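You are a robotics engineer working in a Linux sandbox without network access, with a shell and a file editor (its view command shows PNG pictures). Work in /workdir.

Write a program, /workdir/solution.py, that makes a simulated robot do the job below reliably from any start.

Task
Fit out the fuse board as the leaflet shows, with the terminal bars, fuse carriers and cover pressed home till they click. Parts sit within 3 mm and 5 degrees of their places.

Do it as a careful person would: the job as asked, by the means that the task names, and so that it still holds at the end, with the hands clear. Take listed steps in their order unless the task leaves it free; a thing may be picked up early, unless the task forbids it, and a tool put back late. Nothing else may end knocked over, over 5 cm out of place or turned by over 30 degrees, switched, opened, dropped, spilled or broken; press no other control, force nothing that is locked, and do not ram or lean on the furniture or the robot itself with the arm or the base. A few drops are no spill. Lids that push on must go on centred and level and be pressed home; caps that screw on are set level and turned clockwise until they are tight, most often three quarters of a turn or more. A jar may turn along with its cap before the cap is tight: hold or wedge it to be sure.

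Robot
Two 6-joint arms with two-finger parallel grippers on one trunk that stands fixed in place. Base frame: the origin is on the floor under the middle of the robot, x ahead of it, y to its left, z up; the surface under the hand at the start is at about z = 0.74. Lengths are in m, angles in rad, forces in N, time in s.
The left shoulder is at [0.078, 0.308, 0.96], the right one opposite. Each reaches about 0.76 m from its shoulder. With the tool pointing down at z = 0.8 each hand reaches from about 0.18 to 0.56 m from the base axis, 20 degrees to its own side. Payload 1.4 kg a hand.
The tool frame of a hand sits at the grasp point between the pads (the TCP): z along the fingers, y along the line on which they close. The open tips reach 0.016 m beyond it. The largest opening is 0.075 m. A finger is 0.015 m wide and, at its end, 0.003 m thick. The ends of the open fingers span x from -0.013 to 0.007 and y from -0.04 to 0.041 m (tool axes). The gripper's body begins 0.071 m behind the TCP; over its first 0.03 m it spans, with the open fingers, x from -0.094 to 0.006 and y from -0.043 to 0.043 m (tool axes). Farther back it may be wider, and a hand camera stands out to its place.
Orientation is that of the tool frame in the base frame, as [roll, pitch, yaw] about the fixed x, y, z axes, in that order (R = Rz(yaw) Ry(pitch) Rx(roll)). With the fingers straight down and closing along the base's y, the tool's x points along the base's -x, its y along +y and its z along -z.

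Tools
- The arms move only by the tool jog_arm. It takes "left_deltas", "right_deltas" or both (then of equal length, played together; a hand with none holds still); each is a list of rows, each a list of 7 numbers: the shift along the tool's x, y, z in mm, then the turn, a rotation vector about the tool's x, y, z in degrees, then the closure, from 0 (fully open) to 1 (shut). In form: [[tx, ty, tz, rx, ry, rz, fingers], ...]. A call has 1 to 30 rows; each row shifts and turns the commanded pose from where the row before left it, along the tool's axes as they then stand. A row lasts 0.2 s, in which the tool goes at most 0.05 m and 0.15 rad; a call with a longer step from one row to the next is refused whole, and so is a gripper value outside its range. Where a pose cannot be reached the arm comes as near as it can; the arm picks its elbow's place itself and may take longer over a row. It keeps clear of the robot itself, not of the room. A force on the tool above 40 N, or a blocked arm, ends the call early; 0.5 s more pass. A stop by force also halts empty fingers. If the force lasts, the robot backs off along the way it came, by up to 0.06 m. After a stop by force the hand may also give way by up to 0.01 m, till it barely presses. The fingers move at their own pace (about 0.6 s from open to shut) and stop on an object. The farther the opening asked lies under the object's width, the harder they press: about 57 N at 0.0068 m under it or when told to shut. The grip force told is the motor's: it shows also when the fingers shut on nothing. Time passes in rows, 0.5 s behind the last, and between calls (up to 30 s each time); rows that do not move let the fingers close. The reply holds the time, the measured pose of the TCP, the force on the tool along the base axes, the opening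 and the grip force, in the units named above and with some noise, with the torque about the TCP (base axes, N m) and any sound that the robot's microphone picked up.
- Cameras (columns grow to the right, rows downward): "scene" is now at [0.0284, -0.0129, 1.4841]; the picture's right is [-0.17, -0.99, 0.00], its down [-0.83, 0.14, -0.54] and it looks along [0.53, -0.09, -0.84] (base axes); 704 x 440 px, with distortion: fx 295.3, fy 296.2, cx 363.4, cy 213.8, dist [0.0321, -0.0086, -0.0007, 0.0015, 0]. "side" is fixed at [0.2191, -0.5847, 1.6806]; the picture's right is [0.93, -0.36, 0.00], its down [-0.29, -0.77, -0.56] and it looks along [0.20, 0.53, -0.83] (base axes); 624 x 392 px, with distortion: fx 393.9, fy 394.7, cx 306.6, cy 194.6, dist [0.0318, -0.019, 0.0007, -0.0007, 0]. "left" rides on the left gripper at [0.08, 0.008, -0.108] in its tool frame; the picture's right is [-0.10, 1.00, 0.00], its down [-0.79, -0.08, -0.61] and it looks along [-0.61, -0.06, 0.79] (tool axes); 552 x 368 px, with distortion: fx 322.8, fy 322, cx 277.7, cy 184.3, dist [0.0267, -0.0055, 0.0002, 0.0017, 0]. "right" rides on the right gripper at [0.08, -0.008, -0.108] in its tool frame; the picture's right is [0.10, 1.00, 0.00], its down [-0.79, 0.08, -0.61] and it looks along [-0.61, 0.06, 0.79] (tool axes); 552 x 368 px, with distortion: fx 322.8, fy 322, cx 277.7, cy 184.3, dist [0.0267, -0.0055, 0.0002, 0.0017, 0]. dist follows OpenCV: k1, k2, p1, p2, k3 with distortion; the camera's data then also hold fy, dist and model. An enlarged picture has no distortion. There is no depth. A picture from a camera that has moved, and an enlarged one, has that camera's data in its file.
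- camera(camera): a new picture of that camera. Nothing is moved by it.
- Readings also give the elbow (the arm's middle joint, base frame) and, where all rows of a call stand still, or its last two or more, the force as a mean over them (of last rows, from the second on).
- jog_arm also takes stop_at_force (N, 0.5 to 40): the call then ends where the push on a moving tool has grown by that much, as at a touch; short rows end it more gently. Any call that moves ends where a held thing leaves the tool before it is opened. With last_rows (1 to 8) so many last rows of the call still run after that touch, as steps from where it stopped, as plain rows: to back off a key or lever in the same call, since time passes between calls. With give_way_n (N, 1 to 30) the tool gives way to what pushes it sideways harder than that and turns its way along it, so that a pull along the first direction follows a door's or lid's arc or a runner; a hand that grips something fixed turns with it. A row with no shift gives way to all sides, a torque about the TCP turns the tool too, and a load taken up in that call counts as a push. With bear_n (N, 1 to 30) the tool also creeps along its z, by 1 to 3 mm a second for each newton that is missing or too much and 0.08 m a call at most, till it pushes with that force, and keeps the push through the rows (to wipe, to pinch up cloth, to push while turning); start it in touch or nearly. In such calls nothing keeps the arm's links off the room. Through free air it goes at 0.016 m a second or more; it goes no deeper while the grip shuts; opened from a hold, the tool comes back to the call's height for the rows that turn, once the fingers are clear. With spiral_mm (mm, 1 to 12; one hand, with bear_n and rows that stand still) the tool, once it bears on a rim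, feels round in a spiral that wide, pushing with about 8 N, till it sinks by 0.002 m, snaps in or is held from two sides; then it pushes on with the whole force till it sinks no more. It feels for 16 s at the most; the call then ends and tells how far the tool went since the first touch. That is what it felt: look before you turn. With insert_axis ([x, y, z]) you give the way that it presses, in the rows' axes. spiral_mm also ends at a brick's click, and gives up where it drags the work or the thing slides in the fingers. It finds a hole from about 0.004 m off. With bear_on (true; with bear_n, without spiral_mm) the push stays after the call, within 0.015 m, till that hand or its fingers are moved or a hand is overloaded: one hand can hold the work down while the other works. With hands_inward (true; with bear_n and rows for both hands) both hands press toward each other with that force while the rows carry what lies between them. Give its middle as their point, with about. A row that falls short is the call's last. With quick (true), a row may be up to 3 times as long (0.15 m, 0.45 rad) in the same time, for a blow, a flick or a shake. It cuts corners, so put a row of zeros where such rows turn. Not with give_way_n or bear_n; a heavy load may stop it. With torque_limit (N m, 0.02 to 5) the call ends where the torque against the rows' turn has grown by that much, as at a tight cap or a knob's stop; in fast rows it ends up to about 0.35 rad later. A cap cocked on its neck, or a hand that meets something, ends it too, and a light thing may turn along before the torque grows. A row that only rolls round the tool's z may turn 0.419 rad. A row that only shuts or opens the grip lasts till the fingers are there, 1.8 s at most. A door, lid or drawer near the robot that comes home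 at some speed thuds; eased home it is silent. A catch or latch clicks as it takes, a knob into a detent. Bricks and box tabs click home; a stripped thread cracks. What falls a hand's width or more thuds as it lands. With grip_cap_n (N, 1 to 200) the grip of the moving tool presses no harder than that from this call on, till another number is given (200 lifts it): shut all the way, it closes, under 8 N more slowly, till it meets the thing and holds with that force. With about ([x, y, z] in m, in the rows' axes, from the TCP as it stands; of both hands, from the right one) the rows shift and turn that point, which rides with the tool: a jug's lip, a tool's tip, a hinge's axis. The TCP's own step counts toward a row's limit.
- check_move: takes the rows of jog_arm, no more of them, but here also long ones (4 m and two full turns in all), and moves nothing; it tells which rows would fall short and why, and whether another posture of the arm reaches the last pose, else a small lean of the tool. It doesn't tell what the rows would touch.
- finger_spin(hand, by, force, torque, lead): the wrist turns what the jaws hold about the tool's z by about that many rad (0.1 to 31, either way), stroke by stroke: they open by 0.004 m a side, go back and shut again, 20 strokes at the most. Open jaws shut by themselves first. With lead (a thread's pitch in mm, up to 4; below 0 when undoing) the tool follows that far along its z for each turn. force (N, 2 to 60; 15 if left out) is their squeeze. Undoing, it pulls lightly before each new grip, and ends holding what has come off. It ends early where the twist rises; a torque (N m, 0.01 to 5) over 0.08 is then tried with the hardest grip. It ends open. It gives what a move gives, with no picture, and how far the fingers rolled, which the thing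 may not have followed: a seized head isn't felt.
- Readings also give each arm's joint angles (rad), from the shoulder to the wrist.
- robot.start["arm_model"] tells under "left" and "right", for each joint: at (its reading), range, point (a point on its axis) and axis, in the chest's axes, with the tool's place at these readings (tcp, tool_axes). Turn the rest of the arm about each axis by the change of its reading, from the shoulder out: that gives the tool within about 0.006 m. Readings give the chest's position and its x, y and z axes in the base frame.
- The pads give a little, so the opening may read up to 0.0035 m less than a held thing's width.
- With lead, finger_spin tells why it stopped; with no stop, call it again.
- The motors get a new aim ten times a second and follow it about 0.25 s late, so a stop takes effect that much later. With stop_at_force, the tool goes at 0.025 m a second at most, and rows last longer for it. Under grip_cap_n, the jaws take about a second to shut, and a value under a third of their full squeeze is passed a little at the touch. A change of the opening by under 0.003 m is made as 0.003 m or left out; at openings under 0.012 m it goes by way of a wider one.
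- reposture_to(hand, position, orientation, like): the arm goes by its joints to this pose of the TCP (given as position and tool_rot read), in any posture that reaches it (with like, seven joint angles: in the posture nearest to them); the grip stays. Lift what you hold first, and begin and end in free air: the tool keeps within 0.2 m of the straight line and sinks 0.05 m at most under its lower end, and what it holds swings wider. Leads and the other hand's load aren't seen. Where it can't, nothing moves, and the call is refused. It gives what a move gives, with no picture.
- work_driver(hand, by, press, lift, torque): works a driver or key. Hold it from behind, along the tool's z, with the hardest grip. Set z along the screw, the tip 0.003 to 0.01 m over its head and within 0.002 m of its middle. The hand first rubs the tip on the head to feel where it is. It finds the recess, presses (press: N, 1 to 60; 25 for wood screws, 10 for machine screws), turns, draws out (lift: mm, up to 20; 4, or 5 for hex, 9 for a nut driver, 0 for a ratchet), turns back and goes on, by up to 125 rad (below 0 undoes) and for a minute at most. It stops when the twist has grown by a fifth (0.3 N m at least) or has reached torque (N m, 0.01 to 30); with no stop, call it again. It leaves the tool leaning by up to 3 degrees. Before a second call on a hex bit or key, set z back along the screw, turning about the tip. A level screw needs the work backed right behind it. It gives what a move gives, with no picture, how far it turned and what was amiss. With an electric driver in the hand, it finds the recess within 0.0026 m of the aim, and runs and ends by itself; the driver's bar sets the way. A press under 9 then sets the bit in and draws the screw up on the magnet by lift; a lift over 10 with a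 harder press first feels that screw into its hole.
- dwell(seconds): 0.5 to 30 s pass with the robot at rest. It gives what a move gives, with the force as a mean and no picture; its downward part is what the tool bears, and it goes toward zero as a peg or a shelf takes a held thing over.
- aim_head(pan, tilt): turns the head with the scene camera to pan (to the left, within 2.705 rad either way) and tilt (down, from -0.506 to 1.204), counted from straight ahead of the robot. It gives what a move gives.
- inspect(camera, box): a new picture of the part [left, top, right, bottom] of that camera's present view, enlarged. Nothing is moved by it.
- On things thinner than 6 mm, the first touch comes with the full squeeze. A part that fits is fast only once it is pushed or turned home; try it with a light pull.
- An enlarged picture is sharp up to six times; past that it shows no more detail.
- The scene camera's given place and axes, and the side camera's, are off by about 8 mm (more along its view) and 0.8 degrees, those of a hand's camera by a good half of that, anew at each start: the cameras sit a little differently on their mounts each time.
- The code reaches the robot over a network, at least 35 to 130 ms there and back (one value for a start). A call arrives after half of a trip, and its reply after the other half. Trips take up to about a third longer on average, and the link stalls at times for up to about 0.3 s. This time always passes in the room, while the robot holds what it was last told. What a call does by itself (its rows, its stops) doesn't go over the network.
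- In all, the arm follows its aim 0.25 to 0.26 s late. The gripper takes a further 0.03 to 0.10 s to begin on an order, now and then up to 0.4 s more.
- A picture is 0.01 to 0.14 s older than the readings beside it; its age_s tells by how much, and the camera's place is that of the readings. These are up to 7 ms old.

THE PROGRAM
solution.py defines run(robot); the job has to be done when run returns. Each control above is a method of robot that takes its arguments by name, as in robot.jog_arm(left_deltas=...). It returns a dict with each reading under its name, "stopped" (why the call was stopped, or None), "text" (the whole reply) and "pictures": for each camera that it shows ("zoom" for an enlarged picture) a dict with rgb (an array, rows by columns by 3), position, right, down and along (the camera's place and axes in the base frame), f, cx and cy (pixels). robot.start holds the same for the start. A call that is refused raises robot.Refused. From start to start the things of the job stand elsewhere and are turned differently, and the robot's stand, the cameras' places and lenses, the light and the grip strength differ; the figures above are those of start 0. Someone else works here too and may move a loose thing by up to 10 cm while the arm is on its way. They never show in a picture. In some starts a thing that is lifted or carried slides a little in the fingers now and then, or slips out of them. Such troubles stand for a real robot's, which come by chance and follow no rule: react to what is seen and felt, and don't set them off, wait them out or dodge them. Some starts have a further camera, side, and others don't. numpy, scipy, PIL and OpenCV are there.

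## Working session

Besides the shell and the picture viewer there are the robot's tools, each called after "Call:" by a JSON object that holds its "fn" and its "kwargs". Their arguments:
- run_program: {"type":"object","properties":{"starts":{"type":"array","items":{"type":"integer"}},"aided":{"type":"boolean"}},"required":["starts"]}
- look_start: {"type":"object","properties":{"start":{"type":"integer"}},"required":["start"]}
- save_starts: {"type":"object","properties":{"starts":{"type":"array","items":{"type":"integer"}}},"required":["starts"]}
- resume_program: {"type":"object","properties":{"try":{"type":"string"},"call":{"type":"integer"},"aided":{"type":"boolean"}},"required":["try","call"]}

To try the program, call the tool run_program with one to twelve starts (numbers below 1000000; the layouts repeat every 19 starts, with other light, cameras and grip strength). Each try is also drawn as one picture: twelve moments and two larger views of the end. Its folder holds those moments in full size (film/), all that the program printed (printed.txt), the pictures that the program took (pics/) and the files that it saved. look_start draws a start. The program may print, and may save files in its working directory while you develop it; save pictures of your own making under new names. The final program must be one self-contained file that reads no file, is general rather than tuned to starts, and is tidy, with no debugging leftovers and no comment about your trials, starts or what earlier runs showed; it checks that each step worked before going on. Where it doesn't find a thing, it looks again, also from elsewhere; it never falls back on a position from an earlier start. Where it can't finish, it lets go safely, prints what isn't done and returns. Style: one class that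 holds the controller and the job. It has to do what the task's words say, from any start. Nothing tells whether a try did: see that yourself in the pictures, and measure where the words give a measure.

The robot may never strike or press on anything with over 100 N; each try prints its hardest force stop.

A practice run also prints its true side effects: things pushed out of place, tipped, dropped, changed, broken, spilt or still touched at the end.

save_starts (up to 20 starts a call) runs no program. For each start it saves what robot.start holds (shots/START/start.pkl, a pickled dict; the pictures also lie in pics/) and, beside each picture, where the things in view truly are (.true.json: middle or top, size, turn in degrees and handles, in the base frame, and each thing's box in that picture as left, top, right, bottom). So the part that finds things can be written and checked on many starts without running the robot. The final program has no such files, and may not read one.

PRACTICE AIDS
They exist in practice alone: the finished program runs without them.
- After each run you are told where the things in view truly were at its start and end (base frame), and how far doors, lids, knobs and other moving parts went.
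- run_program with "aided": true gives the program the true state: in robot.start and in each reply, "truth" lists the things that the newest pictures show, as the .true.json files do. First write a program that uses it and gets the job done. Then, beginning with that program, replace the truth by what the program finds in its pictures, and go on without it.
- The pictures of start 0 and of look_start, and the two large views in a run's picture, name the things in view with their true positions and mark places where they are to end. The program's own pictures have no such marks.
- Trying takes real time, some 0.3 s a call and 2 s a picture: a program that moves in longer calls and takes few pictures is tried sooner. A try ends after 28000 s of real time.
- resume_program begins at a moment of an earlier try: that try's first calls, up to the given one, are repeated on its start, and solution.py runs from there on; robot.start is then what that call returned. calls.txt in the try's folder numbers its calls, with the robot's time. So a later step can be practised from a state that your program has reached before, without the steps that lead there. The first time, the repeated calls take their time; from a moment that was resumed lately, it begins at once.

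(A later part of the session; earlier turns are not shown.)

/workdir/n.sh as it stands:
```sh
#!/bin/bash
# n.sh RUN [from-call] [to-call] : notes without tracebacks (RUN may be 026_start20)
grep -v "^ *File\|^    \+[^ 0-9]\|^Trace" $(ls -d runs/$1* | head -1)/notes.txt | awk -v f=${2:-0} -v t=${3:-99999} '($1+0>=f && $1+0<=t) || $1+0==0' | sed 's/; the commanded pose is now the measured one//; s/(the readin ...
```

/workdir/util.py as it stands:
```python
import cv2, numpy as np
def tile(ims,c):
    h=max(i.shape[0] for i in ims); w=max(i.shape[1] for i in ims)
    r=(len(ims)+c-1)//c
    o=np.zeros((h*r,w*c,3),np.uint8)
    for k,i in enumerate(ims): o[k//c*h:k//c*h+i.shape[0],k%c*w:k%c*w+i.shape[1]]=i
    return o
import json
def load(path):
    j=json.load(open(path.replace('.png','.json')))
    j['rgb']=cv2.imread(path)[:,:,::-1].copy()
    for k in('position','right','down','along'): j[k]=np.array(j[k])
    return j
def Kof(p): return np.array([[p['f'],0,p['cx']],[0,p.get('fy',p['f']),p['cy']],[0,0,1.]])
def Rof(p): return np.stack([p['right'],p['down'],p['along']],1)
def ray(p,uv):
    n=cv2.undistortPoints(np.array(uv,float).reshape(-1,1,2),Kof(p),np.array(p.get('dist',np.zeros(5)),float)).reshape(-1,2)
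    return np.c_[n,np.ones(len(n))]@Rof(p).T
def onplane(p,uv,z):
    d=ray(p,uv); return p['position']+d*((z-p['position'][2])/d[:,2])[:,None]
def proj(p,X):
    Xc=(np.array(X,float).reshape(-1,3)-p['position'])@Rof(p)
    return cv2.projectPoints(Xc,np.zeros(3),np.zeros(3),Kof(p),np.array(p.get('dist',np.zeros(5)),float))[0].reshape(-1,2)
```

View /workdir/tmp/a.png

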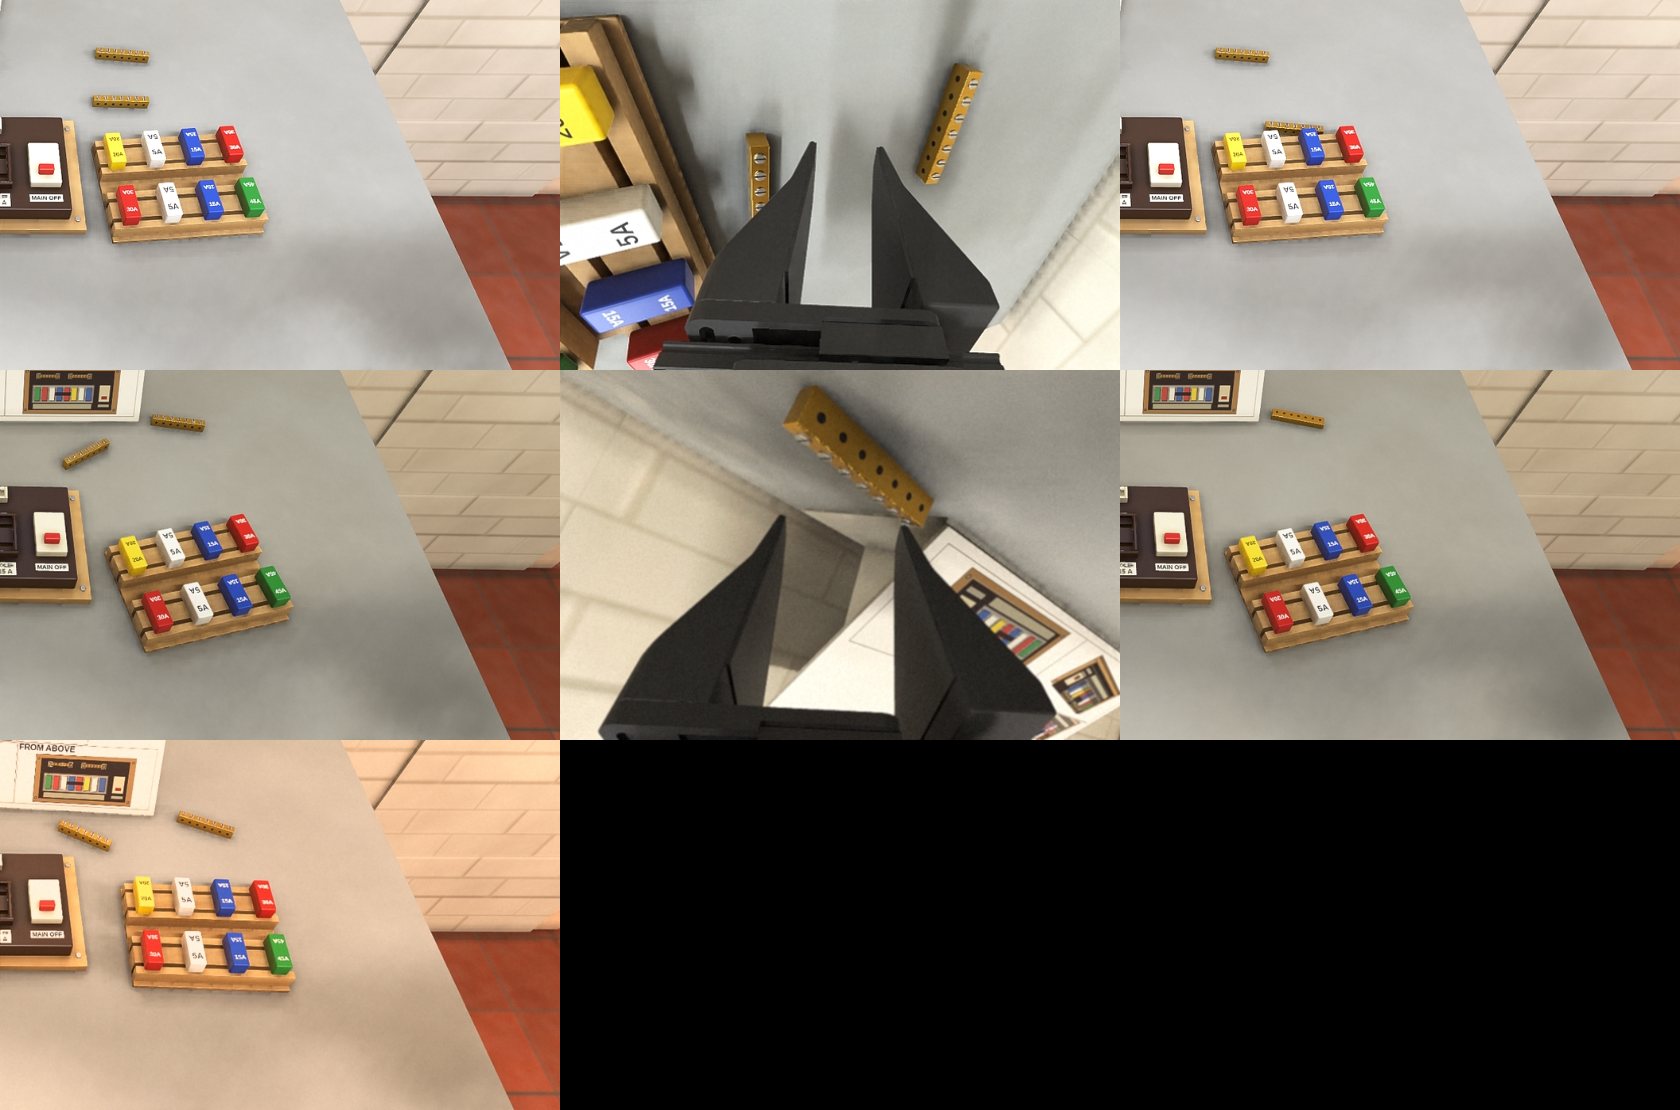

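```bash
cd /workdir; ./n.sh 031_start77 | grep -v "checkpoint\|settle\| board \| loose " | awk '/green shield of way 1/{f=1} f' | awk '/red shield of way 2/{g=1} /green carrier of way 1/{g=0} !g' | head -130
```

```text
 322   657 == green shield of way 1 left 10 0 0 36.00 12.50
 332   681 gripped [-0.3 -0.7 1.3] 21.00
 334   682 held 0.89 1.00 [0.2 0.2 0.2 0.3 -0.1 -0.0]
 338   689 held 0.88 0.94 [0.1 -0.3 0.8 -0.9 0.1 0.0]
 343   697 held 0.87 1.00 [0.1 -0.2 0.5 -0.9 0.1 -0.0]
 343   697 off [0.9 0.3 14.6]
 345   702 bear 4 [0.0 0.0] [7.1 -2.8 5.1] [3.5 0.5 6.1] [0.1 -0.7 -0.1] False
 347   705 held 0.87 0.98 [0.1 -0.1 0.8 0.3 0.0 0.0]
 350   709 held 0.85 0.94 [0.2 0.0 0.9 0.9 -0.0 0.1]
 350   709 off [0.5 -0.8 15.1]
 352   714 bear 4 [0.0 0.0] [-2.6 0.8 2.7] [2.4 -0.0 0.7] [-0.2 -0.3 -0.1] False
 353   715 eased [2.4 0.0 -0.2]
 356   719 seated 0.89 0.00 [-0.0 0.0 -0.2 -0.6 0.1 0.0]
 553  1046 == green carrier of way 1 right 52 0 0 34.00 40.29
 564  1072 gripped [1.0 0.3 1.2] 19.00
 566  1074 held 0.67 0.62 [-0.4 -0.6 1.5 -0.7 0.2 -0.2]
 566  1074 held 0.84 0.60 [-0.2 -2.1 0.4 -4.4 0.1 -0.4]
 571  1086 held 0.85 0.98 [-0.2 0.0 1.6 0.1 0.5 -0.6]
 574  1090 held 0.88 0.83 [-0.3 0.1 1.5 0.0 0.3 -0.4]
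 574  1090 off [-0.1 -0.3 26.2]
 576  1097 bear 4 [0.0 0.0] [-3.1 -2.7 6.2] [1.5 1.1 11.0] [-0.1 -1.0 0.2] False
 577  1100 bear 11 [0.0 0.0] [-5.2 -5.2 12.3] [0.4 0.5 4.9] [0.2 -0.6 -0.1] False
 578  1102 eased [2.3 0.0 3.2]
 581  1106 seated 0.80 0.00 [0.7 0.0 -1.2 -7.9 -4.1 0.0]
 582  1108 == red carrier of way 2 right 48 0 0 34.00 36.54
 589  1121 gripped [0.5 0.4 0.1] 19.00
 591  1124 held 0.67 0.61 [-0.6 0.0 2.5 -0.9 -0.1 -0.4]
 591  1124 held 0.86 0.62 [-0.3 -3.1 1.7 -5.1 0.0 -0.1]
 596  1136 held 0.79 0.98 [-0.3 0.5 2.4 -0.7 0.2 -0.4]
 598  1138 held 0.79 0.67 [-0.3 -0.5 -0.3 -1.7 0.0 -0.2]
 598  1138 held 0.84 1.00 [-0.2 -0.3 2.8 -0.4 0.2 -0.3]
 598  1138 off [-0.5 -0.8 24.8]
 600  1146 bear 4 [0.0 0.0] [-2.3 -3.5 4.7] [2.4 0.3 8.7] [0.0 -0.9 0.2] False
 601  1148 bear 11 [0.0 0.0] [-2.7 -1.9 10.9] [0.8 0.1 4.8] [0.1 -0.3 0.2] False
 602  1150 eased [3.8 -0.9 3.6]
 606  1155 seated 0.79 1.00 [0.0 0.1 3.1 -2.1 -0.3 0.2]
 607  1157 == white carrier of way 3 right 40 0 0 34.00 28.03
 615  1171 gripped [1.1 0.3 1.5] 19.00
 617  1174 held 0.54 0.77 [-0.2 -0.5 0.5 -1.4 0.1 0.1]
 622  1184 held 0.83 0.78 [-0.2 -0.1 0.3 -1.2 0.0 -0.0]
 628  1194 held 0.78 0.78 [-0.2 -0.4 0.5 -1.6 0.0 -0.1]
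 628  1194 off [-1.0 -1.0 20.4]
 631  1203 bear 4 [0.0 0.0] [0.1 0.2 5.8] [-0.3 0.1 9.7] [0.1 -0.4 -0.2] False
 632  1206 bear 11 [0.0 0.0] [2.4 2.8 12.3] [-0.6 -0.7 7.1] [0.2 0.1 -0.3] False
 633  1208 bear 11 [5.0 0.0] [-7.7 -1.9 10.4] [1.3 -1.9 7.2] [0.5 -0.2 -0.0] False
 634  1210 bear 11 [-5.0 0.0] [1.7 -1.0 11.9] [-4.8 1.3 5.3] [0.2 0.5 -1.0] False
 635  1212 bear 11 [0.0 2.5] [-0.7 -1.1 12.1] [-2.5 2.5 6.8] [-0.0 0.1 -0.5] False
 636  1214 bear 11 [0.0 -2.5] [-2.6 0.2 12.1] [-0.6 -2.6 5.8] [0.7 0.1 -0.5] False
 637  1215 TEXT heard: snap
 637  1215 bear 16 [0.0 0.0] [-3.5 -2.7 16.8] [-2.4 -1.2 3.0] [0.6 0.5 -0.6] True
 638  1218 eased [-0.2 1.0 1.0]
 641  1222 seated 0.81 0.00 [-0.0 -0.7 -0.4 1.5 -0.5 0.2]
 642  1224 == blue carrier of way 4 right 35 0 0 34.00 24.28
 650  1240 gripped [-0.3 1.1 0.3] 19.00
 652  1243 held 0.76 0.84 [-0.2 -0.3 0.9 -0.2 -0.1 -0.1]
 656  1252 held 0.80 0.88 [-0.2 -0.1 0.8 -0.3 0.0 -0.2]
 658  1255 held 0.83 1.00 [-0.2 -0.1 0.8 -0.3 0.1 -0.2]
 658  1255 off [0.7 -0.3 25.6]
 660  1262 bear 4 [0.0 0.0] [0.4 0.3 5.0] [1.6 0.3 7.9] [-0.3 -0.5 0.2] False
 661  1264 bear 11 [0.0 0.0] [-1.8 -2.5 11.9] [-0.2 0.7 5.6] [-0.0 -0.1 0.0] False
 662  1266 bear 11 [5.0 0.0] [-10.1 -4.8 10.8] [2.6 -1.8 5.8] [0.2 -0.3 0.3] False
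 663  1268 bear 11 [-5.0 0.0] [0.4 -3.1 12.3] [-3.5 1.8 4.4] [-0.0 0.4 -0.5] False
 664  1270 eased [1.1 1.6 3.3]
 667  1275 seated 0.82 0.89 [-0.1 0.2 3.0 4.3 0.4 0.1]
 668  1277 == push green carrier of way 1 left [0.0 -20.0 0.0] 20.37
 677  1302 bear 4 [0.0 -0.0] [2.2 -0.4 4.6] [0.5 -0.8 4.6] [0.2 -0.2 -0.1] False
 678  1304 bear 10 [0.0 -0.0] [0.5 -0.3 11.1] [-0.2 -0.4 5.0] [-0.0 -0.1 0.1] False
 679  1305 bear 10 [0.0 -1.5] [0.7 1.7 11.0] [-0.6 -2.2 5.2] [0.3 -0.1 0.0] False
 680  1306 bear 10 [-0.0 1.5] [1.0 -1.9 11.2] [0.6 3.0 4.4] [-0.5 -0.1 0.0] False
 681  1308 bear 15 [0.0 -0.0] [-0.3 0.2 15.4] [-0.8 2.7 4.4] [-0.7 0.3 0.2] False
 682  1309 bear 15 [0.0 -2.2] [0.3 1.7 15.9] [-0.8 -0.2 4.6] [-0.3 0.1 0.4] False
 683  1311 bear 15 [-0.0 2.2] [1.2 -0.7 12.4] [-0.7 8.4 2.1] [-1.8 0.1 0.3] False
 688  1317 seated 0.63 0.22 [0.0 0.3 3.0 0.5 0.3 -0.0]
 688  1317 MISHAP the green carrier of way 1 does not click
 694  1328 survey 5 of 5
 695  1335 == push green carrier of way 1 left [0.0 -10.0 0.0] 20.36
 703  1355 bear 4 [0.0 -0.0] [-9.3 3.3 3.5] [0.1 -0.9 3.7] [-0.0 -0.2 0.0] False
 704  1356 bear 10 [0.0 -0.0] [4.1 -1.2 11.2] [0.6 -0.3 4.8] [0.0 -0.1 -0.0] False
 705  1358 bear 10 [0.0 -1.5] [1.9 0.9 10.3] [-0.0 -3.5 5.0] [0.6 0.0 0.1] False
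 706  1359 bear 10 [-0.0 1.5] [-2.3 -0.4 10.4] [1.1 0.8 4.7] [0.2 0.0 -0.2] False
 707  1361 bear 15 [0.0 -0.0] [-5.1 1.5 14.2] [0.4 -0.4 5.2] [0.4 0.0 -0.1] False
 708  1362 bear 15 [0.0 -2.2] [-3.1 2.7 14.0] [-0.2 -4.0 5.3] [0.7 0.1 0.1] False
 709  1364 bear 15 [-0.0 2.2] [2.0 -1.5 15.6] [0.8 1.0 5.0] [-0.0 0.3 -0.3] False
 710  1365 bear 20 [0.0 -0.0] [1.4 -1.1 20.7] [-0.2 -2.2 6.0] [0.2 0.1 -0.0] False
 711  1367 bear 20 [0.0 -3.0] [1.7 1.0 20.3] [-0.5 -6.4 5.7] [1.1 0.0 0.0] False
 712  1369 bear 20 [-0.0 3.0] [-2.1 -1.8 19.1] [-0.4 -0.3 5.2] [0.3 0.4 -0.2] False
 713  1370 bear 25 [0.0 -0.0] [0.6 -0.6 23.8] [-1.6 -2.5 4.9] [0.4 0.6 -0.1] False
 714  1372 bear 25 [0.0 -3.7] [-2.7 3.9 24.2] [-1.2 -6.9 6.0] [0.9 0.4 0.1] False
 715  1374 bear 25 [-0.0 3.7] [-1.3 -2.6 25.0] [-2.2 0.6 4.6] [0.0 0.9 -0.2] False
 716  1376 bear 30 [0.0 -0.0] [-1.8 1.4 28.2] [-4.0 -3.0 1.0] [0.0 1.4 -0.0] False
 717  1377 bear 30 [0.0 -4.5] [3.0 2.8 27.9] [-2.9 -7.2 4.4] [0.8 0.8 0.1] False
 718  1379 bear 30 [-0.0 4.5] [3.3 -5.3 28.0] [-3.5 1.4 1.3] [-0.2 1.4 0.0] False
 721  1384 seated 0.71 0.21 [-0.2 -0.0 1.1 -0.0 -1.0 -0.0]
 721  1384 MISHAP the green carrier of way 1 does not click
 727  1394 survey 5 of 5
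 728  1402 == push green carrier of way 1 left [-3.3 -24.9 -14.8] 20.36
 734  1418 bear 4 [0.0 -0.0] [0.4 0.2 4.4] [-0.4 -0.1 2.2] [0.1 -0.0 -0.1] False
 735  1419 bear 10 [0.0 -0.0] [-0.4 -0.4 9.9] [-0.8 0.4 2.6] [-0.1 0.2 0.0] False
 736  1420 bear 10 [0.0 -1.5] [1.4 0.0 11.0] [-1.4 -1.9 3.1] [0.3 0.2 0.2] False
 737  1422 bear 10 [-0.0 1.5] [-1.3 -0.9 11.2] [-0.6 2.3 2.7] [-0.2 0.2 0.0] False
 738  1424 bear 15 [0.0 -0.0] [0.1 -0.8 15.7] [-2.1 0.2 3.3] [-0.1 0.5 0.3] False
 739  1425 bear 15 [0.0 -2.2] [-1.1 1.4 15.3] [-2.5 -2.9 3.4] [0.0 0.4 0.3] False
 740  1427 bear 15 [-0.0 2.2] [-1.1 -2.4 15.4] [-2.2 2.7 2.8] [-0.5 0.4 0.0] False
 741  1428 bear 20 [0.0 -0.0] [-0.4 -0.5 19.8] [-3.3 0.2 3.4] [-0.2 0.7 0.3] False
 742  1430 bear 20 [0.0 -3.0] [-0.8 1.9 19.4] [-3.4 -2.9 3.9] [0.1 0.7 0.6] False
 743  1431 bear 20 [-0.0 3.0] [1.0 -3.2 19.7] [-4.5 3.5 1.8] [-0.9 0.9 0.4] False
 744  1433 bear 25 [0.0 -0.0] [1.5 -1.6 24.6] [-5.4 1.0 2.6] [-0.6 1.2 0.6] False
 745  1435 bear 25 [0.0 -3.7] [-0.3 2.4 24.2] [-6.3 -3.1 2.6] [-0.2 1.1 0.9] False
 746  1437 bear 25 [-0.0 3.7] [-1.4 -3.6 24.6] [-5.1 3.6 1.9] [-1.0 1.1 0.7] False
 747  1438 bear 30 [0.0 -0.0] [0.9 -1.1 28.4] [-7.1 1.2 -1.4] [-0.9 1.8 0.9] False
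 748  1440 bear 30 [0.0 -4.5] [1.5 2.1 27.2] [-8.0 -3.3 -0.6] [-0.5 1.7 1.1] False
 749  1442 bear 30 [-0.0 4.5] [1.5 -4.7 28.6] [-7.0 4.2 -1.7] [-1.4 1.5 0.9] False
 753  1448 seated 0.78 0.25 [0.1 0.1 2.0 0.3 -0.1 0.0]
 753  1448 MISHAP the green carrier of way 1 does not click
 759  1459 survey 5 of 5
 760  1466 == push green carrier of way 1 left [2.6 -19.9 14.8] 20.35
 767  1484 bear 4 [0.0 -0.0] [2.5 -1.4 4.9] [0.4 0.5 2.7] [0.2 -0.3 0.1] False
 768  1486 bear 10 [0.0 -0.0] [-0.4 -0.2 8.5] [-0.4 -0.2 3.6] [0.1 0.1 -0.1] False
 769  1487 bear 10 [0.0 -1.5] [1.1 0.9 11.3] [-0.7 -2.6 3.4] [0.2 -0.0 0.1] False
 770  1488 bear 10 [-0.0 1.5] [1.8 -3.1 10.9] [0.2 1.9 3.2] [-0.1 -0.0 -0.0] False
 771  1490 bear 15 [0.0 -0.0] [1.0 -0.3 16.0] [-1.0 -0.1 3.5] [0.0 0.1 0.2] False
 772  1491 bear 15 [0.0 -2.2] [-2.1 2.1 15.9] [-1.8 -3.1 3.9] [0.4 0.1 0.3] False
 773  1493 bear 15 [-0.0 2.2] [-1.3 -1.5 14.7] [-1.5 2.5 3.2] [-0.2 0.5 0.1] False
 774  1494 bear 20 [0.0 -0.0] [1.2 0.0 20.6] [-3.1 0.6 3.6] [0.2 0.6 0.3] False
 775  1496 bear 20 [0.0 -3.0] [1.3 1.9 20.4] [-2.7 -3.4 4.5] [0.5 0.1 0.5] False
 776  1498 bear 20 [-0.0 3.0] [2.1 -3.8 19.9] [-3.5 3.3 2.1] [-0.4 1.0 0.2] False
 777  1499 bear 25 [0.0 -0.0] [-0.5 0.8 25.0] [-4.5 1.0 3.1] [0.0 1.2 0.2] False
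 778  1501 bear 25 [0.0 -3.7] [0.7 2.5 25.5] [-5.5 -3.3 3.5] [0.4 1.2 0.6] False
 779  1503 bear 25 [-0.0 3.7] [0.3 -3.6 25.0] [-4.3 3.5 2.7] [-0.3 1.3 0.3] False
 780  1504 bear 30 [0.0 -0.0] [-0.4 0.3 28.2] [-6.5 0.9 -0.6] [-0.0 2.0 0.3] False
```

```bash
cd /workdir; cat > tmp/barstat.py <<'EOF'
import glob,re,sys
for f in sum((sorted(glob.glob(f'/workdir/runs/{p}*/notes.txt')) for p in sys.argv[1:]),[]):
    out=None
    for l in open(f):
        w=l.split()
        if ' == ' in l:
            if out and len(out)>1: print(f.split('/')[-2][-3:],*out)
            out=[' '.join(w[3:]).replace('terminal ','').replace('.00','')+':'] if ('bar' in w or 'relay' in w or 'drag' in w) else None
        elif out and len(w)>2:
            if w[2]=='gripped': out.append(f'grip z{w[5][:-1]} o{w[-1][:-1]}')
            if w[2]=='held' and not any('held' in o for o in out): out.append('held '+' '.join(w[4:]))
            if w[2]=='bear' and w[3]=='4': out.append('B'+re.findall(r'\[(.*?)\]',l)[-2].split()[2]+'*'*('True' in l))
            if w[2]=='bear' and w[3] not in('4','2') and 'True' in l: out.append('snap@'+w[3])
            if w[2].lower()=='mishap' and out[-1]!='!'+' '.join(w[5:8]): out.append('!'+' '.join(w[5:8]))
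            if w[2]=='dragged': out.append(' '.join(w[2:6]))
    if out and len(out)>1: print(f.split('/')[-2][-3:],*out)
EOF
python3 tmp/barstat.py 029 031 | grep -v "push" | cut -c1-220
```

```text
t57 relay [641.7 -390.9] right -10 14 0 26 91.29 [360.0 -60.0] -45: !bar is not
t57 relay [579.7 -319.4] right -10 0 0 24 52.20 [360.0 -60.0] -45: grip z1.9 o9.0 held 0.88 [0.0 -0.7 -0.1 0.1 0.0 -0.1]
t57 bar 1 left -20 0 0 24 34.50: grip z-0.2 o9.2 held 1.00 [0.1 0.2 0.2 0.3 0.0 -0.1] B6.5 B1.3
t57 bar 2 right 35 -20 -20 30 87: grip z1.9 o8.8 held 0.83 [0.2 -2.9 0.2 -3.6 -0.9 -0.2] B8.4 B8.4 B9.1 B7.8 B7.7 !bar 2 does
t57 bar 2 right -35 20 0 28 67.54: grip z0.7 o8.8 held 0.76 [0.1 2.2 -0.9 0.5 0.1 1.0] B12.3 B6.8* B12.2* B12.8* B14.3* !bar 2 does
t57 bar 2 right 35 -20 0 28 65.17: !bar is not
t57 bar 2 right 35 -20 0 28 65.12: !bar is not
t57 bar 2 right 35 -20 0 28 65.12: !bar is not
t57 bar 2 right 35 -20 0 28 75.21: !bar is not
t58 relay [627.9 -246.2] right 0 20 0 26 81.90 [360.0 -120.0] -45: grip z0.7 o9.1 held 0.81 [-0.1 0.0 -1.4 -1.8 -0.4 -0.1]
t58 bar 1 left -20 0 0 24 30.52: grip z-0.4 o9.3 held 1.00 [0.1 0.2 0.0 -0.0 0.1 -0.1] B0.8
t58 drag [767.7 -275.9] right [-120.0 2.9 -0.0]: dragged [-117.2 3.5 -0.8]
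t58 bar 2 right 35 -14 -20 30 74.16: grip z-1.0 o9.0 held 0.91 [0.0 1.1 -0.4 -1.8 -0.3 -0.6] B7.7 B6.2 B4.9 B0.2
t61 relay [655.0 -201.6] right 30 -20 0 28 103.38 [360.0 -60.0] -45: grip z2.4 o9.0 held 0.95 [-0.3 -0.5 -1.7 -0.9 -0.6 -0.0]
t61 bar 1 left -20 0 0 24 41.06: grip z2.0 o9.2 held 1.00 [0.0 -0.3 -0.2 0.1 0.0 -0.2] B1.1
t61 bar 2 right 35 -20 -20 30 92.90: grip z2.4 o8.9 held 0.95 [0.5 -2.6 0.0 -3.4 -0.8 -1.2] B1.9
t64 relay [687.5 -204.5] right -10 -20 0 26 113.28 [405.0 -120.0] 0: !bar is not
t64 relay [687.6 -204.5] right -10 -20 0 26 103.30 [405.0 -120.0] 0: grip z0.7 o8.9 held 0.96 [0.2 -0.3 -0.2 -1.3 1.5 -0.0]
t64 bar 1 left 20 0 0 24 36.34: grip z-1.0 o9.1 held 1.00 [-0.2 -1.3 -0.2 0.2 0.1 -0.2] B6.3 B6.6 B6.6 B7.0 B7.1 !bar 1 does
t64 bar 1 left 30 0 0 24 24.50: grip z2.5 o8.9 held 0.96 [0.0 0.5 0.1 0.8 0.2 -0.0] B-0.7
t64 drag [749.7 -353.5] right [-88.8 14.3 -0.0]: dragged [-84.4 12.6 4.0]
t64 bar 2 right 30 -20 0 28 63.41: !bar is not
t64 bar 2 right 35 -14 -20 30 67.77: grip z2.7 o8.9 held 0.88 [-0.0 0.5 -1.0 -3.3 -0.5 0.1] B5.6 B2.5
t66 relay [659.5 -168.9] right 40 0 -20 30 87.80 [405.0 -60.0] 0: grip z1.3 o9.1 held 1.00 [-0.1 2.6 0.7 -0.9 -0.1 -1.4]
t66 bar 1 left 25 0 0 24 38: grip z2.4 o9.1 held 1.00 [-0.3 0.0 -0.4 -0.5 -0.1 -0.0] B6.9 B7.4 B8.7 B11.4 B11.0 !bar 1 does
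t66 bar 1 left 25 0 0 24 28: grip z0.9 o9.1 held 1.00 [-0.0 0.3 -0.8 -1.9 -0.0 -0.2] B1.0
t66 bar 2 right 35 -20 -35 40 97.50: grip z0.1 o8.8 held 0.89 [-0.1 -2.1 2.0 -3.9 0.3 -1.0] B9.1 B3.2
t69 relay [563.8 -291.4] right 0 0 0 24 57.25 [360.0 -60.0] -45: grip z2.5 o9.1 held 0.85 [0.2 -0.7 1.4 -1.9 0.1 0.1]
t69 bar 1 left -10 0 0 24 35.50: grip z1.6 o9.2 held 1.00 [0.0 -1.3 2.0 -0.7 -0.1 -0.2] B5.5 B7.8 B7.8 B7.9 B7.5 !bar 1 does
t69 bar 1 left -10 0 0 24 26.01: grip z1.1 o9.2 held 1.00 [-0.2 0.6 0.6 0.8 -0.0 0.1] B5.1 B5.5 B5.5 B7.6 B7.7 !bar 1 does
t69 bar 1 left -10 0 0 24 25.63: !bar is not
t69 bar 1 left -10 -8 0 24 37.63: grip z1.1 o9.3 held 0.92 [-0.0 -0.4 -0.0 -1.6 0.6 -0.2] B5.6 B6.3 B3.7 B5.4 B5.4 !bar 1 does
t69 bar 1 left -10 -8 0 24 37.73: grip z1.1 o9.3 held 0.92 [0.1 -0.6 0.1 -1.8 0.4 0.1] B-1.6
t69 bar 2 right -35 0 0 24 53.47: grip z-0.2 o9.3 held 1.00 [-0.1 -0.5 0.2 0.5 -0.0 -0.0] B0.4
t73 relay [712.9 -263.8] right 48 0 50 64 117.51 [360.0 -120.0] -45: grip z2.5 o8.9 held 0.85 [0.0 -2.8 -0.9 1.2 -0.0 0.6]
t73 bar 1 left -25 0 0 24 31: !do not get
t73 bar 1 left -25 0 0 24 21: !do not get
t73 bar 1 left -25 0 0 24 21: !do not get
t73 bar 1 left -25 0 0 24 21: !do not get
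t73 bar 1 left -25 0 0 24 21: !do not get
t73 bar 1 left -25 0 0 24 21: !do not get
t75 relay [690.0 -174.4] right 44 -20 0 28 107.32 [405.0 0.0] 0: grip z2.1 o8.8 held 0.90 [-0.0 -1.1 -0.7 -1.6 -1.2 -0.1]
t75 bar 1 left 35 0 0 24 37.80: grip z0.5 o8.8 held 1.00 [-0.2 0.1 -1.4 -0.6 0.2 -0.0] B5.1 B0.9
t75 bar 2 right 35 20 35 40 108.04: grip z1.5 o8.8 held 0.94 [-0.1 4.1 0.3 -1.2 0.2 0.7] B5.6 B8.8 B7.7 B7.4 B7.7 !bar 2 does !arm cannot reach
t76 relay [651.2 -396.2] right -20 14 0 26 91.46 [360.0 -120.0] -45: grip z1.4 o9.5 held 0.98 [0.0 -1.8 1.1 0.6 0.2 -0.0]
t76 bar 1 left -20 0 0 24 35.92: grip z-0.3 o9.2 held 1.00 [0.1 0.4 0.1 -0.5 0.1 0.1] B5.6 B4.8
t76 bar 2 right 35 -20 -20 30 87: grip z2.7 o8.8 held 0.57 [0.1 -1.8 -1.0 1.3 3.5 0.5] B8.8 B8.2 B9.7 B6.0 B9.2 B9.8 B9.6 B8.4 B7.0 B8.7 B8.9 B8.3 !bar 2 is
t76 bar 2 right -30 20 0 28 82.58: !bar is not
t76 bar 2 right -30 14 0 26 89.41: grip z1.9 o9.5 held 1.00 [0.0 0.1 -0.9 1.0 1.4 -0.4] B3.1
t76 relay [758.9 306.5] left 56 0 0 74.50 65.83 [470.0 300.0] 45: grip z-2.6 o59.4 held 1.00 [0.0 0.5 -1.0 -0.5 -0.1 -0.1]
t77 relay [630.7 -238.0] right -10 14 0 26 81.03 [405.0 -120.0] 0: grip z2.2 o9.2 held 0.95 [0.0 -0.0 -0.2 0.2 1.0 -0.1]
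t77 bar 1 left 25 0 0 24 32: grip z0.2 o9.0 held 1.00 [-0.1 -0.3 -0.1 0.2 0.3 -0.5] B7.7 B7.8 B8.6 B3.6
t77 drag [770.8 -265.5] right [-120.0 0.2 -0.0]: dragged [-118.4 0.7 -1.5]
t77 bar 2 right 35 -14 -20 30 74.55: grip z0.1 o9.0 held 0.95 [0.3 -4.8 0.1 -1.0 -1.0 0.4] B9.3 B9.6 B9.3 B9.2 B9.5 B9.1 B9.1 B8.8 B6.5 B9.6 B8.6 B8.7 !bar 2 is
t77 bar 2 right -30 14 0 26 82.36: grip z-0.4 o9.5 held 0.95 [0.1 -0.2 0.3 1.0 1.7 -0.4] B4.0
t78 relay [587.3 -290.0] right 0 8 0 24 76.60 [405.0 -120.0] 0: grip z-0.8 o9.4 held 1.00 [-0.0 0.0 -1.4 -0.4 0.5 0.4]
t78 bar 1 left 25 0 0 24 38: grip z1.1 o9.0 held 0.91 [0.1 -1.0 -0.1 0.4 0.2 -0.2] B5.6 B3.6
t78 bar 2 right 35 20 0 28 92.34: grip z-0.0 o9.0 held 0.79 [0.1 -1.4 -1.2 2.5 1.1 0.0] !arm cannot reach !bar 2 is
t78 bar 2 right -20 -20 0 26 107.92: grip z1.4 o9.4 held 0.65 [0.0 -0.6 -0.9 -1.2 2.4 0.0] !arm cannot reach !bar 2 is
t78 bar 2 right -30 20 -35 48 139.47: !bar cannot be
t78 bar 2 right 35 14 20 30 163.48: grip z2.2 o9.0 held 0.84 [0.2 -1.1 -2.8 -0.5 -4.0 0.8] !arm cannot reach !bar 2 is
t78 bar 2 right 35 20 0 28 198.48: grip z2.8 o9.0 held 0.67 [0.1 -1.4 -2.0 2.9 -2.2 -0.3] !arm cannot reach !bar 2 is
t78 bar 2 right 35 20 0 28 238.48: grip z1.7 o9.0 held 0.77 [-0.2 -2.2 -1.1 3.2 3.7 -0.2] B10.7 B8.6 B9.5 !arm cannot reach !bar 2 is
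t78 relay [666.7 -373.6] right 48 0 20 32 192.20 [360.0 -120.0] 45: grip z-1.2 o9.0 held 0.92 [0.2 2.7 -1.4 -0.1 0.0 0.3]
t78 bar 2 right -30 0 0 24 129.77: grip z1.4 o9.4 held 0.95 [-0.1 0.7 -0.6 0.5 -0.1 0.0] B2.3
t78 relay [659.5 327.9] left 40 0 0 74.50 53.25 [470.0 300.0] 0: grip z1.8 o59.3 held 0.98 [0.2 -0.2 -0.6 0.1 0.0 0.2]
t80 relay [668.9 -197.0] right 30 -20 0 28 103.75 [405.0 -120.0] 0: grip z1.8 o9.1 held 0.76 [-0.1 -0.9 -0.3 1.2 -1.7 -0.4]
t80 bar 1 left 35 0 0 24 43: grip z0.0 o9.1 held 0.83 [-0.2 -1.3 -0.3 0.6 -0.2 -0.3] B7.8 B8.3 B8.2 B4.3
t80 bar 2 right 35 -20 -20 30 91.09: grip z1.8 o8.8 held 0.95 [-0.1 -2.9 -2.1 -2.1 -1.5 -0.2] B10.0 B8.3 !arm cannot reach B7.1 B9.5 B7.9 !arm cannot reach !bar 2 is
t80 relay [711.4 -394.8] right 48 -20 0 28 120.55 [360.0 -120.0] 0: !bar is not
t80 relay [711.4 -394.8] right 40 -20 -20 30 146.28 [405.0 -120.0] 0: !bar is not
t80 relay [711.4 -394.8] right 48 -20 0 28 175.55 [360.0 -120.0] 0: !bar is not
t80 relay [711.4 -394.8] right 40 -20 -20 30 202.09 [405.0 -120.0] 0: !bar is not
t80 relay [711.4 -394.8] right 48 -20 0 28 230.55 [360.0 -120.0] 0: !bar is not
t80 relay [711.4 -394.7] right 40 -20 -20 30 256.81 [405.0 -120.0] 0: !bar is not
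t83 relay [690.7 -196.4] right 30 20 20 32 116.03 [360.0 -120.0] -45: grip z0.6 o9.0 held 0.78 [0.2 -1.5 -1.6 1.1 0.9 0.1]
t83 bar 1 left -10 0 0 24 36.08: grip z0.1 o9.3 held 0.97 [-0.0 0.0 0.5 -0.7 0.0 -0.2] B2.8
t83 relay [748.8 -347.3] right 48 -20 -50 46 141.23 [360.0 -120.0] -90: grip z2.4 o0.0 !missed the brass !bar cannot be
t84 relay [658.6 -251.0] right 0 20 0 26 94 [360.0 -60.0] -45: !bar is not
t84 relay [742.3 -272.1] right 48 -20 -35 38 146.65 [360.0 -60.0] -45: !bar cannot be
t84 relay [742.3 -272.2] right 48 -20 -35 38 187.82 [360.0 -60.0] -45: !bar cannot be
t84 relay [742.1 -267.7] right 48 -20 -35 38 227.64 [360.0 -60.0] -45: grip z3.0 o0.0 !missed the brass
t84 drag [756.9 -265.1] right [-52.4 29.3 -0.0]: dragged [-48.8 24.7 0.1]
t84 relay [706.2 -243.5] right 40 -20 0 28 107.83 [360.0 -60.0] -45: grip z1.2 o8.9 held 0.78 [0.2 -0.8 -0.7 2.3 -1.3 0.4]
t84 bar 1 left -20 0 0 24 40.50: grip z0.4 o9.2 held 0.95 [0.2 0.1 -0.2 0.1 0.1 0.0] B4.3 !no brass bar
```

```bash
cd /workdir; ./n.sh 031_start77 352 380 | grep -v settle; grep inspect runs/031_start77/calls.txt | awk '$1>560 && $1<760{printf $1" "}'; python3 show.py 031_start77 356,574,581,606,675,688,721,753 4 130,0,430,260 1.5 nofit
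```

```text
 352   714 bear 4 [0.0 0.0] [-2.6 0.8 2.7] [2.4 -0.0 0.7] [-0.2 -0.3 -0.1] False
 353   715 eased [2.4 0.0 -0.2]
 356   719 board 0.89 0.65 [0.6 0.1 0.2 0.0 -0.0 -0.0] [0.1 0.1 0.3 0.1 0.2 0.1]
 356   719 seated 0.89 0.00 [-0.0 0.0 -0.2 -0.6 0.1 0.0]
 357   721 checkpoint
 357   721 == red shield of way 2 left 10 0 0 36.00 16.26
 360   725 loose 0.86 0.73 [3.9 -0.5 -1.6 -0.1 -0.1 0.1]
 362   728 loose 0.87 0.86 [-0.6 -0.5 0.2 -0.4 -0.1 -0.0]
 364   733 gripped [0.0 -0.7 -0.1] 21.00
 366   735 held 0.86 1.00 [0.2 -0.1 -0.4 0.1 0.2 -0.2]
 371   743 held 0.91 0.94 [0.1 -0.2 -0.6 -1.2 0.1 0.0]
 371   743 board 0.91 0.68 [-0.2 0.9 0.0 0.1 0.1 -0.1] [0.1 0.1 0.2 0.1 0.1 0.0]
 375   750 held 0.92 0.92 [0.2 -0.2 -0.5 -1.3 0.1 -0.0]
 375   750 board 0.91 0.67 [-0.3 0.6 0.7 -0.0 0.0 -0.0] [0.1 0.1 0.2 0.1 0.1 0.0]
 375   750 off [0.3 0.9 11.9]
 377   755 bear 4 [0.0 0.0] [2.5 -0.7 4.6] [0.9 0.9 0.3] [-0.1 0.1 -0.2] False
 378   756 eased [1.0 0.5 0.1]
561 566 571 574 581 585 587 591 596 598 606 611 613 617 622 628 641 645 647 652 656 658 667 674 688 692 693 694 698 721 725 726 727 731 753 757 758 759 Traceback (most recent call last):
  File "/workdir/show.py", line 27, in <module>
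    im=cv2.resize(cv2.imread(picfile(run,c)),None,fx=zoom,fy=zoom,interpolation=cv2.INTER_CUBIC)
                             ~~~~~~~^^^^^^^
  File "/workdir/show.py", line 10, in picfile
    return files[calls.index(call)-len(calls)]
                 ~~~~~~~~~~~^^^^^^
ValueError: 675 is not in list
```

View /workdir/tmp/a.png

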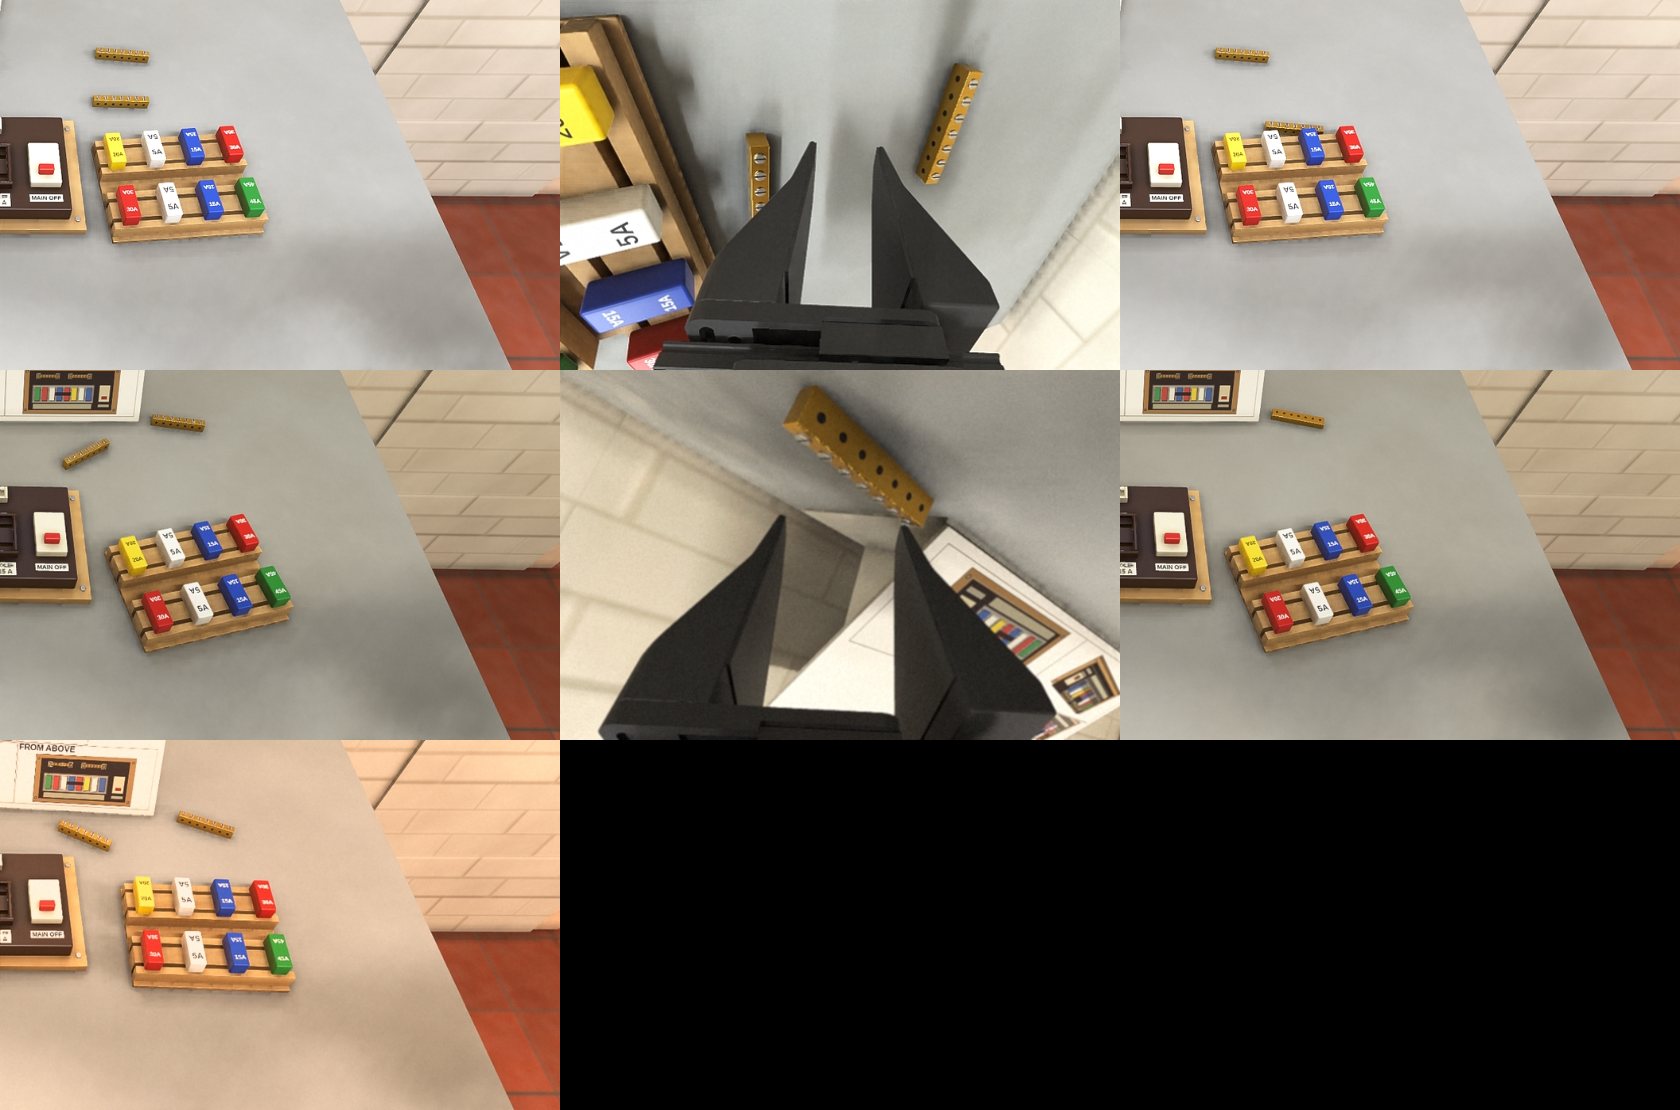

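```bash
cd /workdir; python3 show.py 031_start77 356,574,581,606,674,688,698,753 4 130,0,430,260 1.5 nofit
```

```text
(no output)
```

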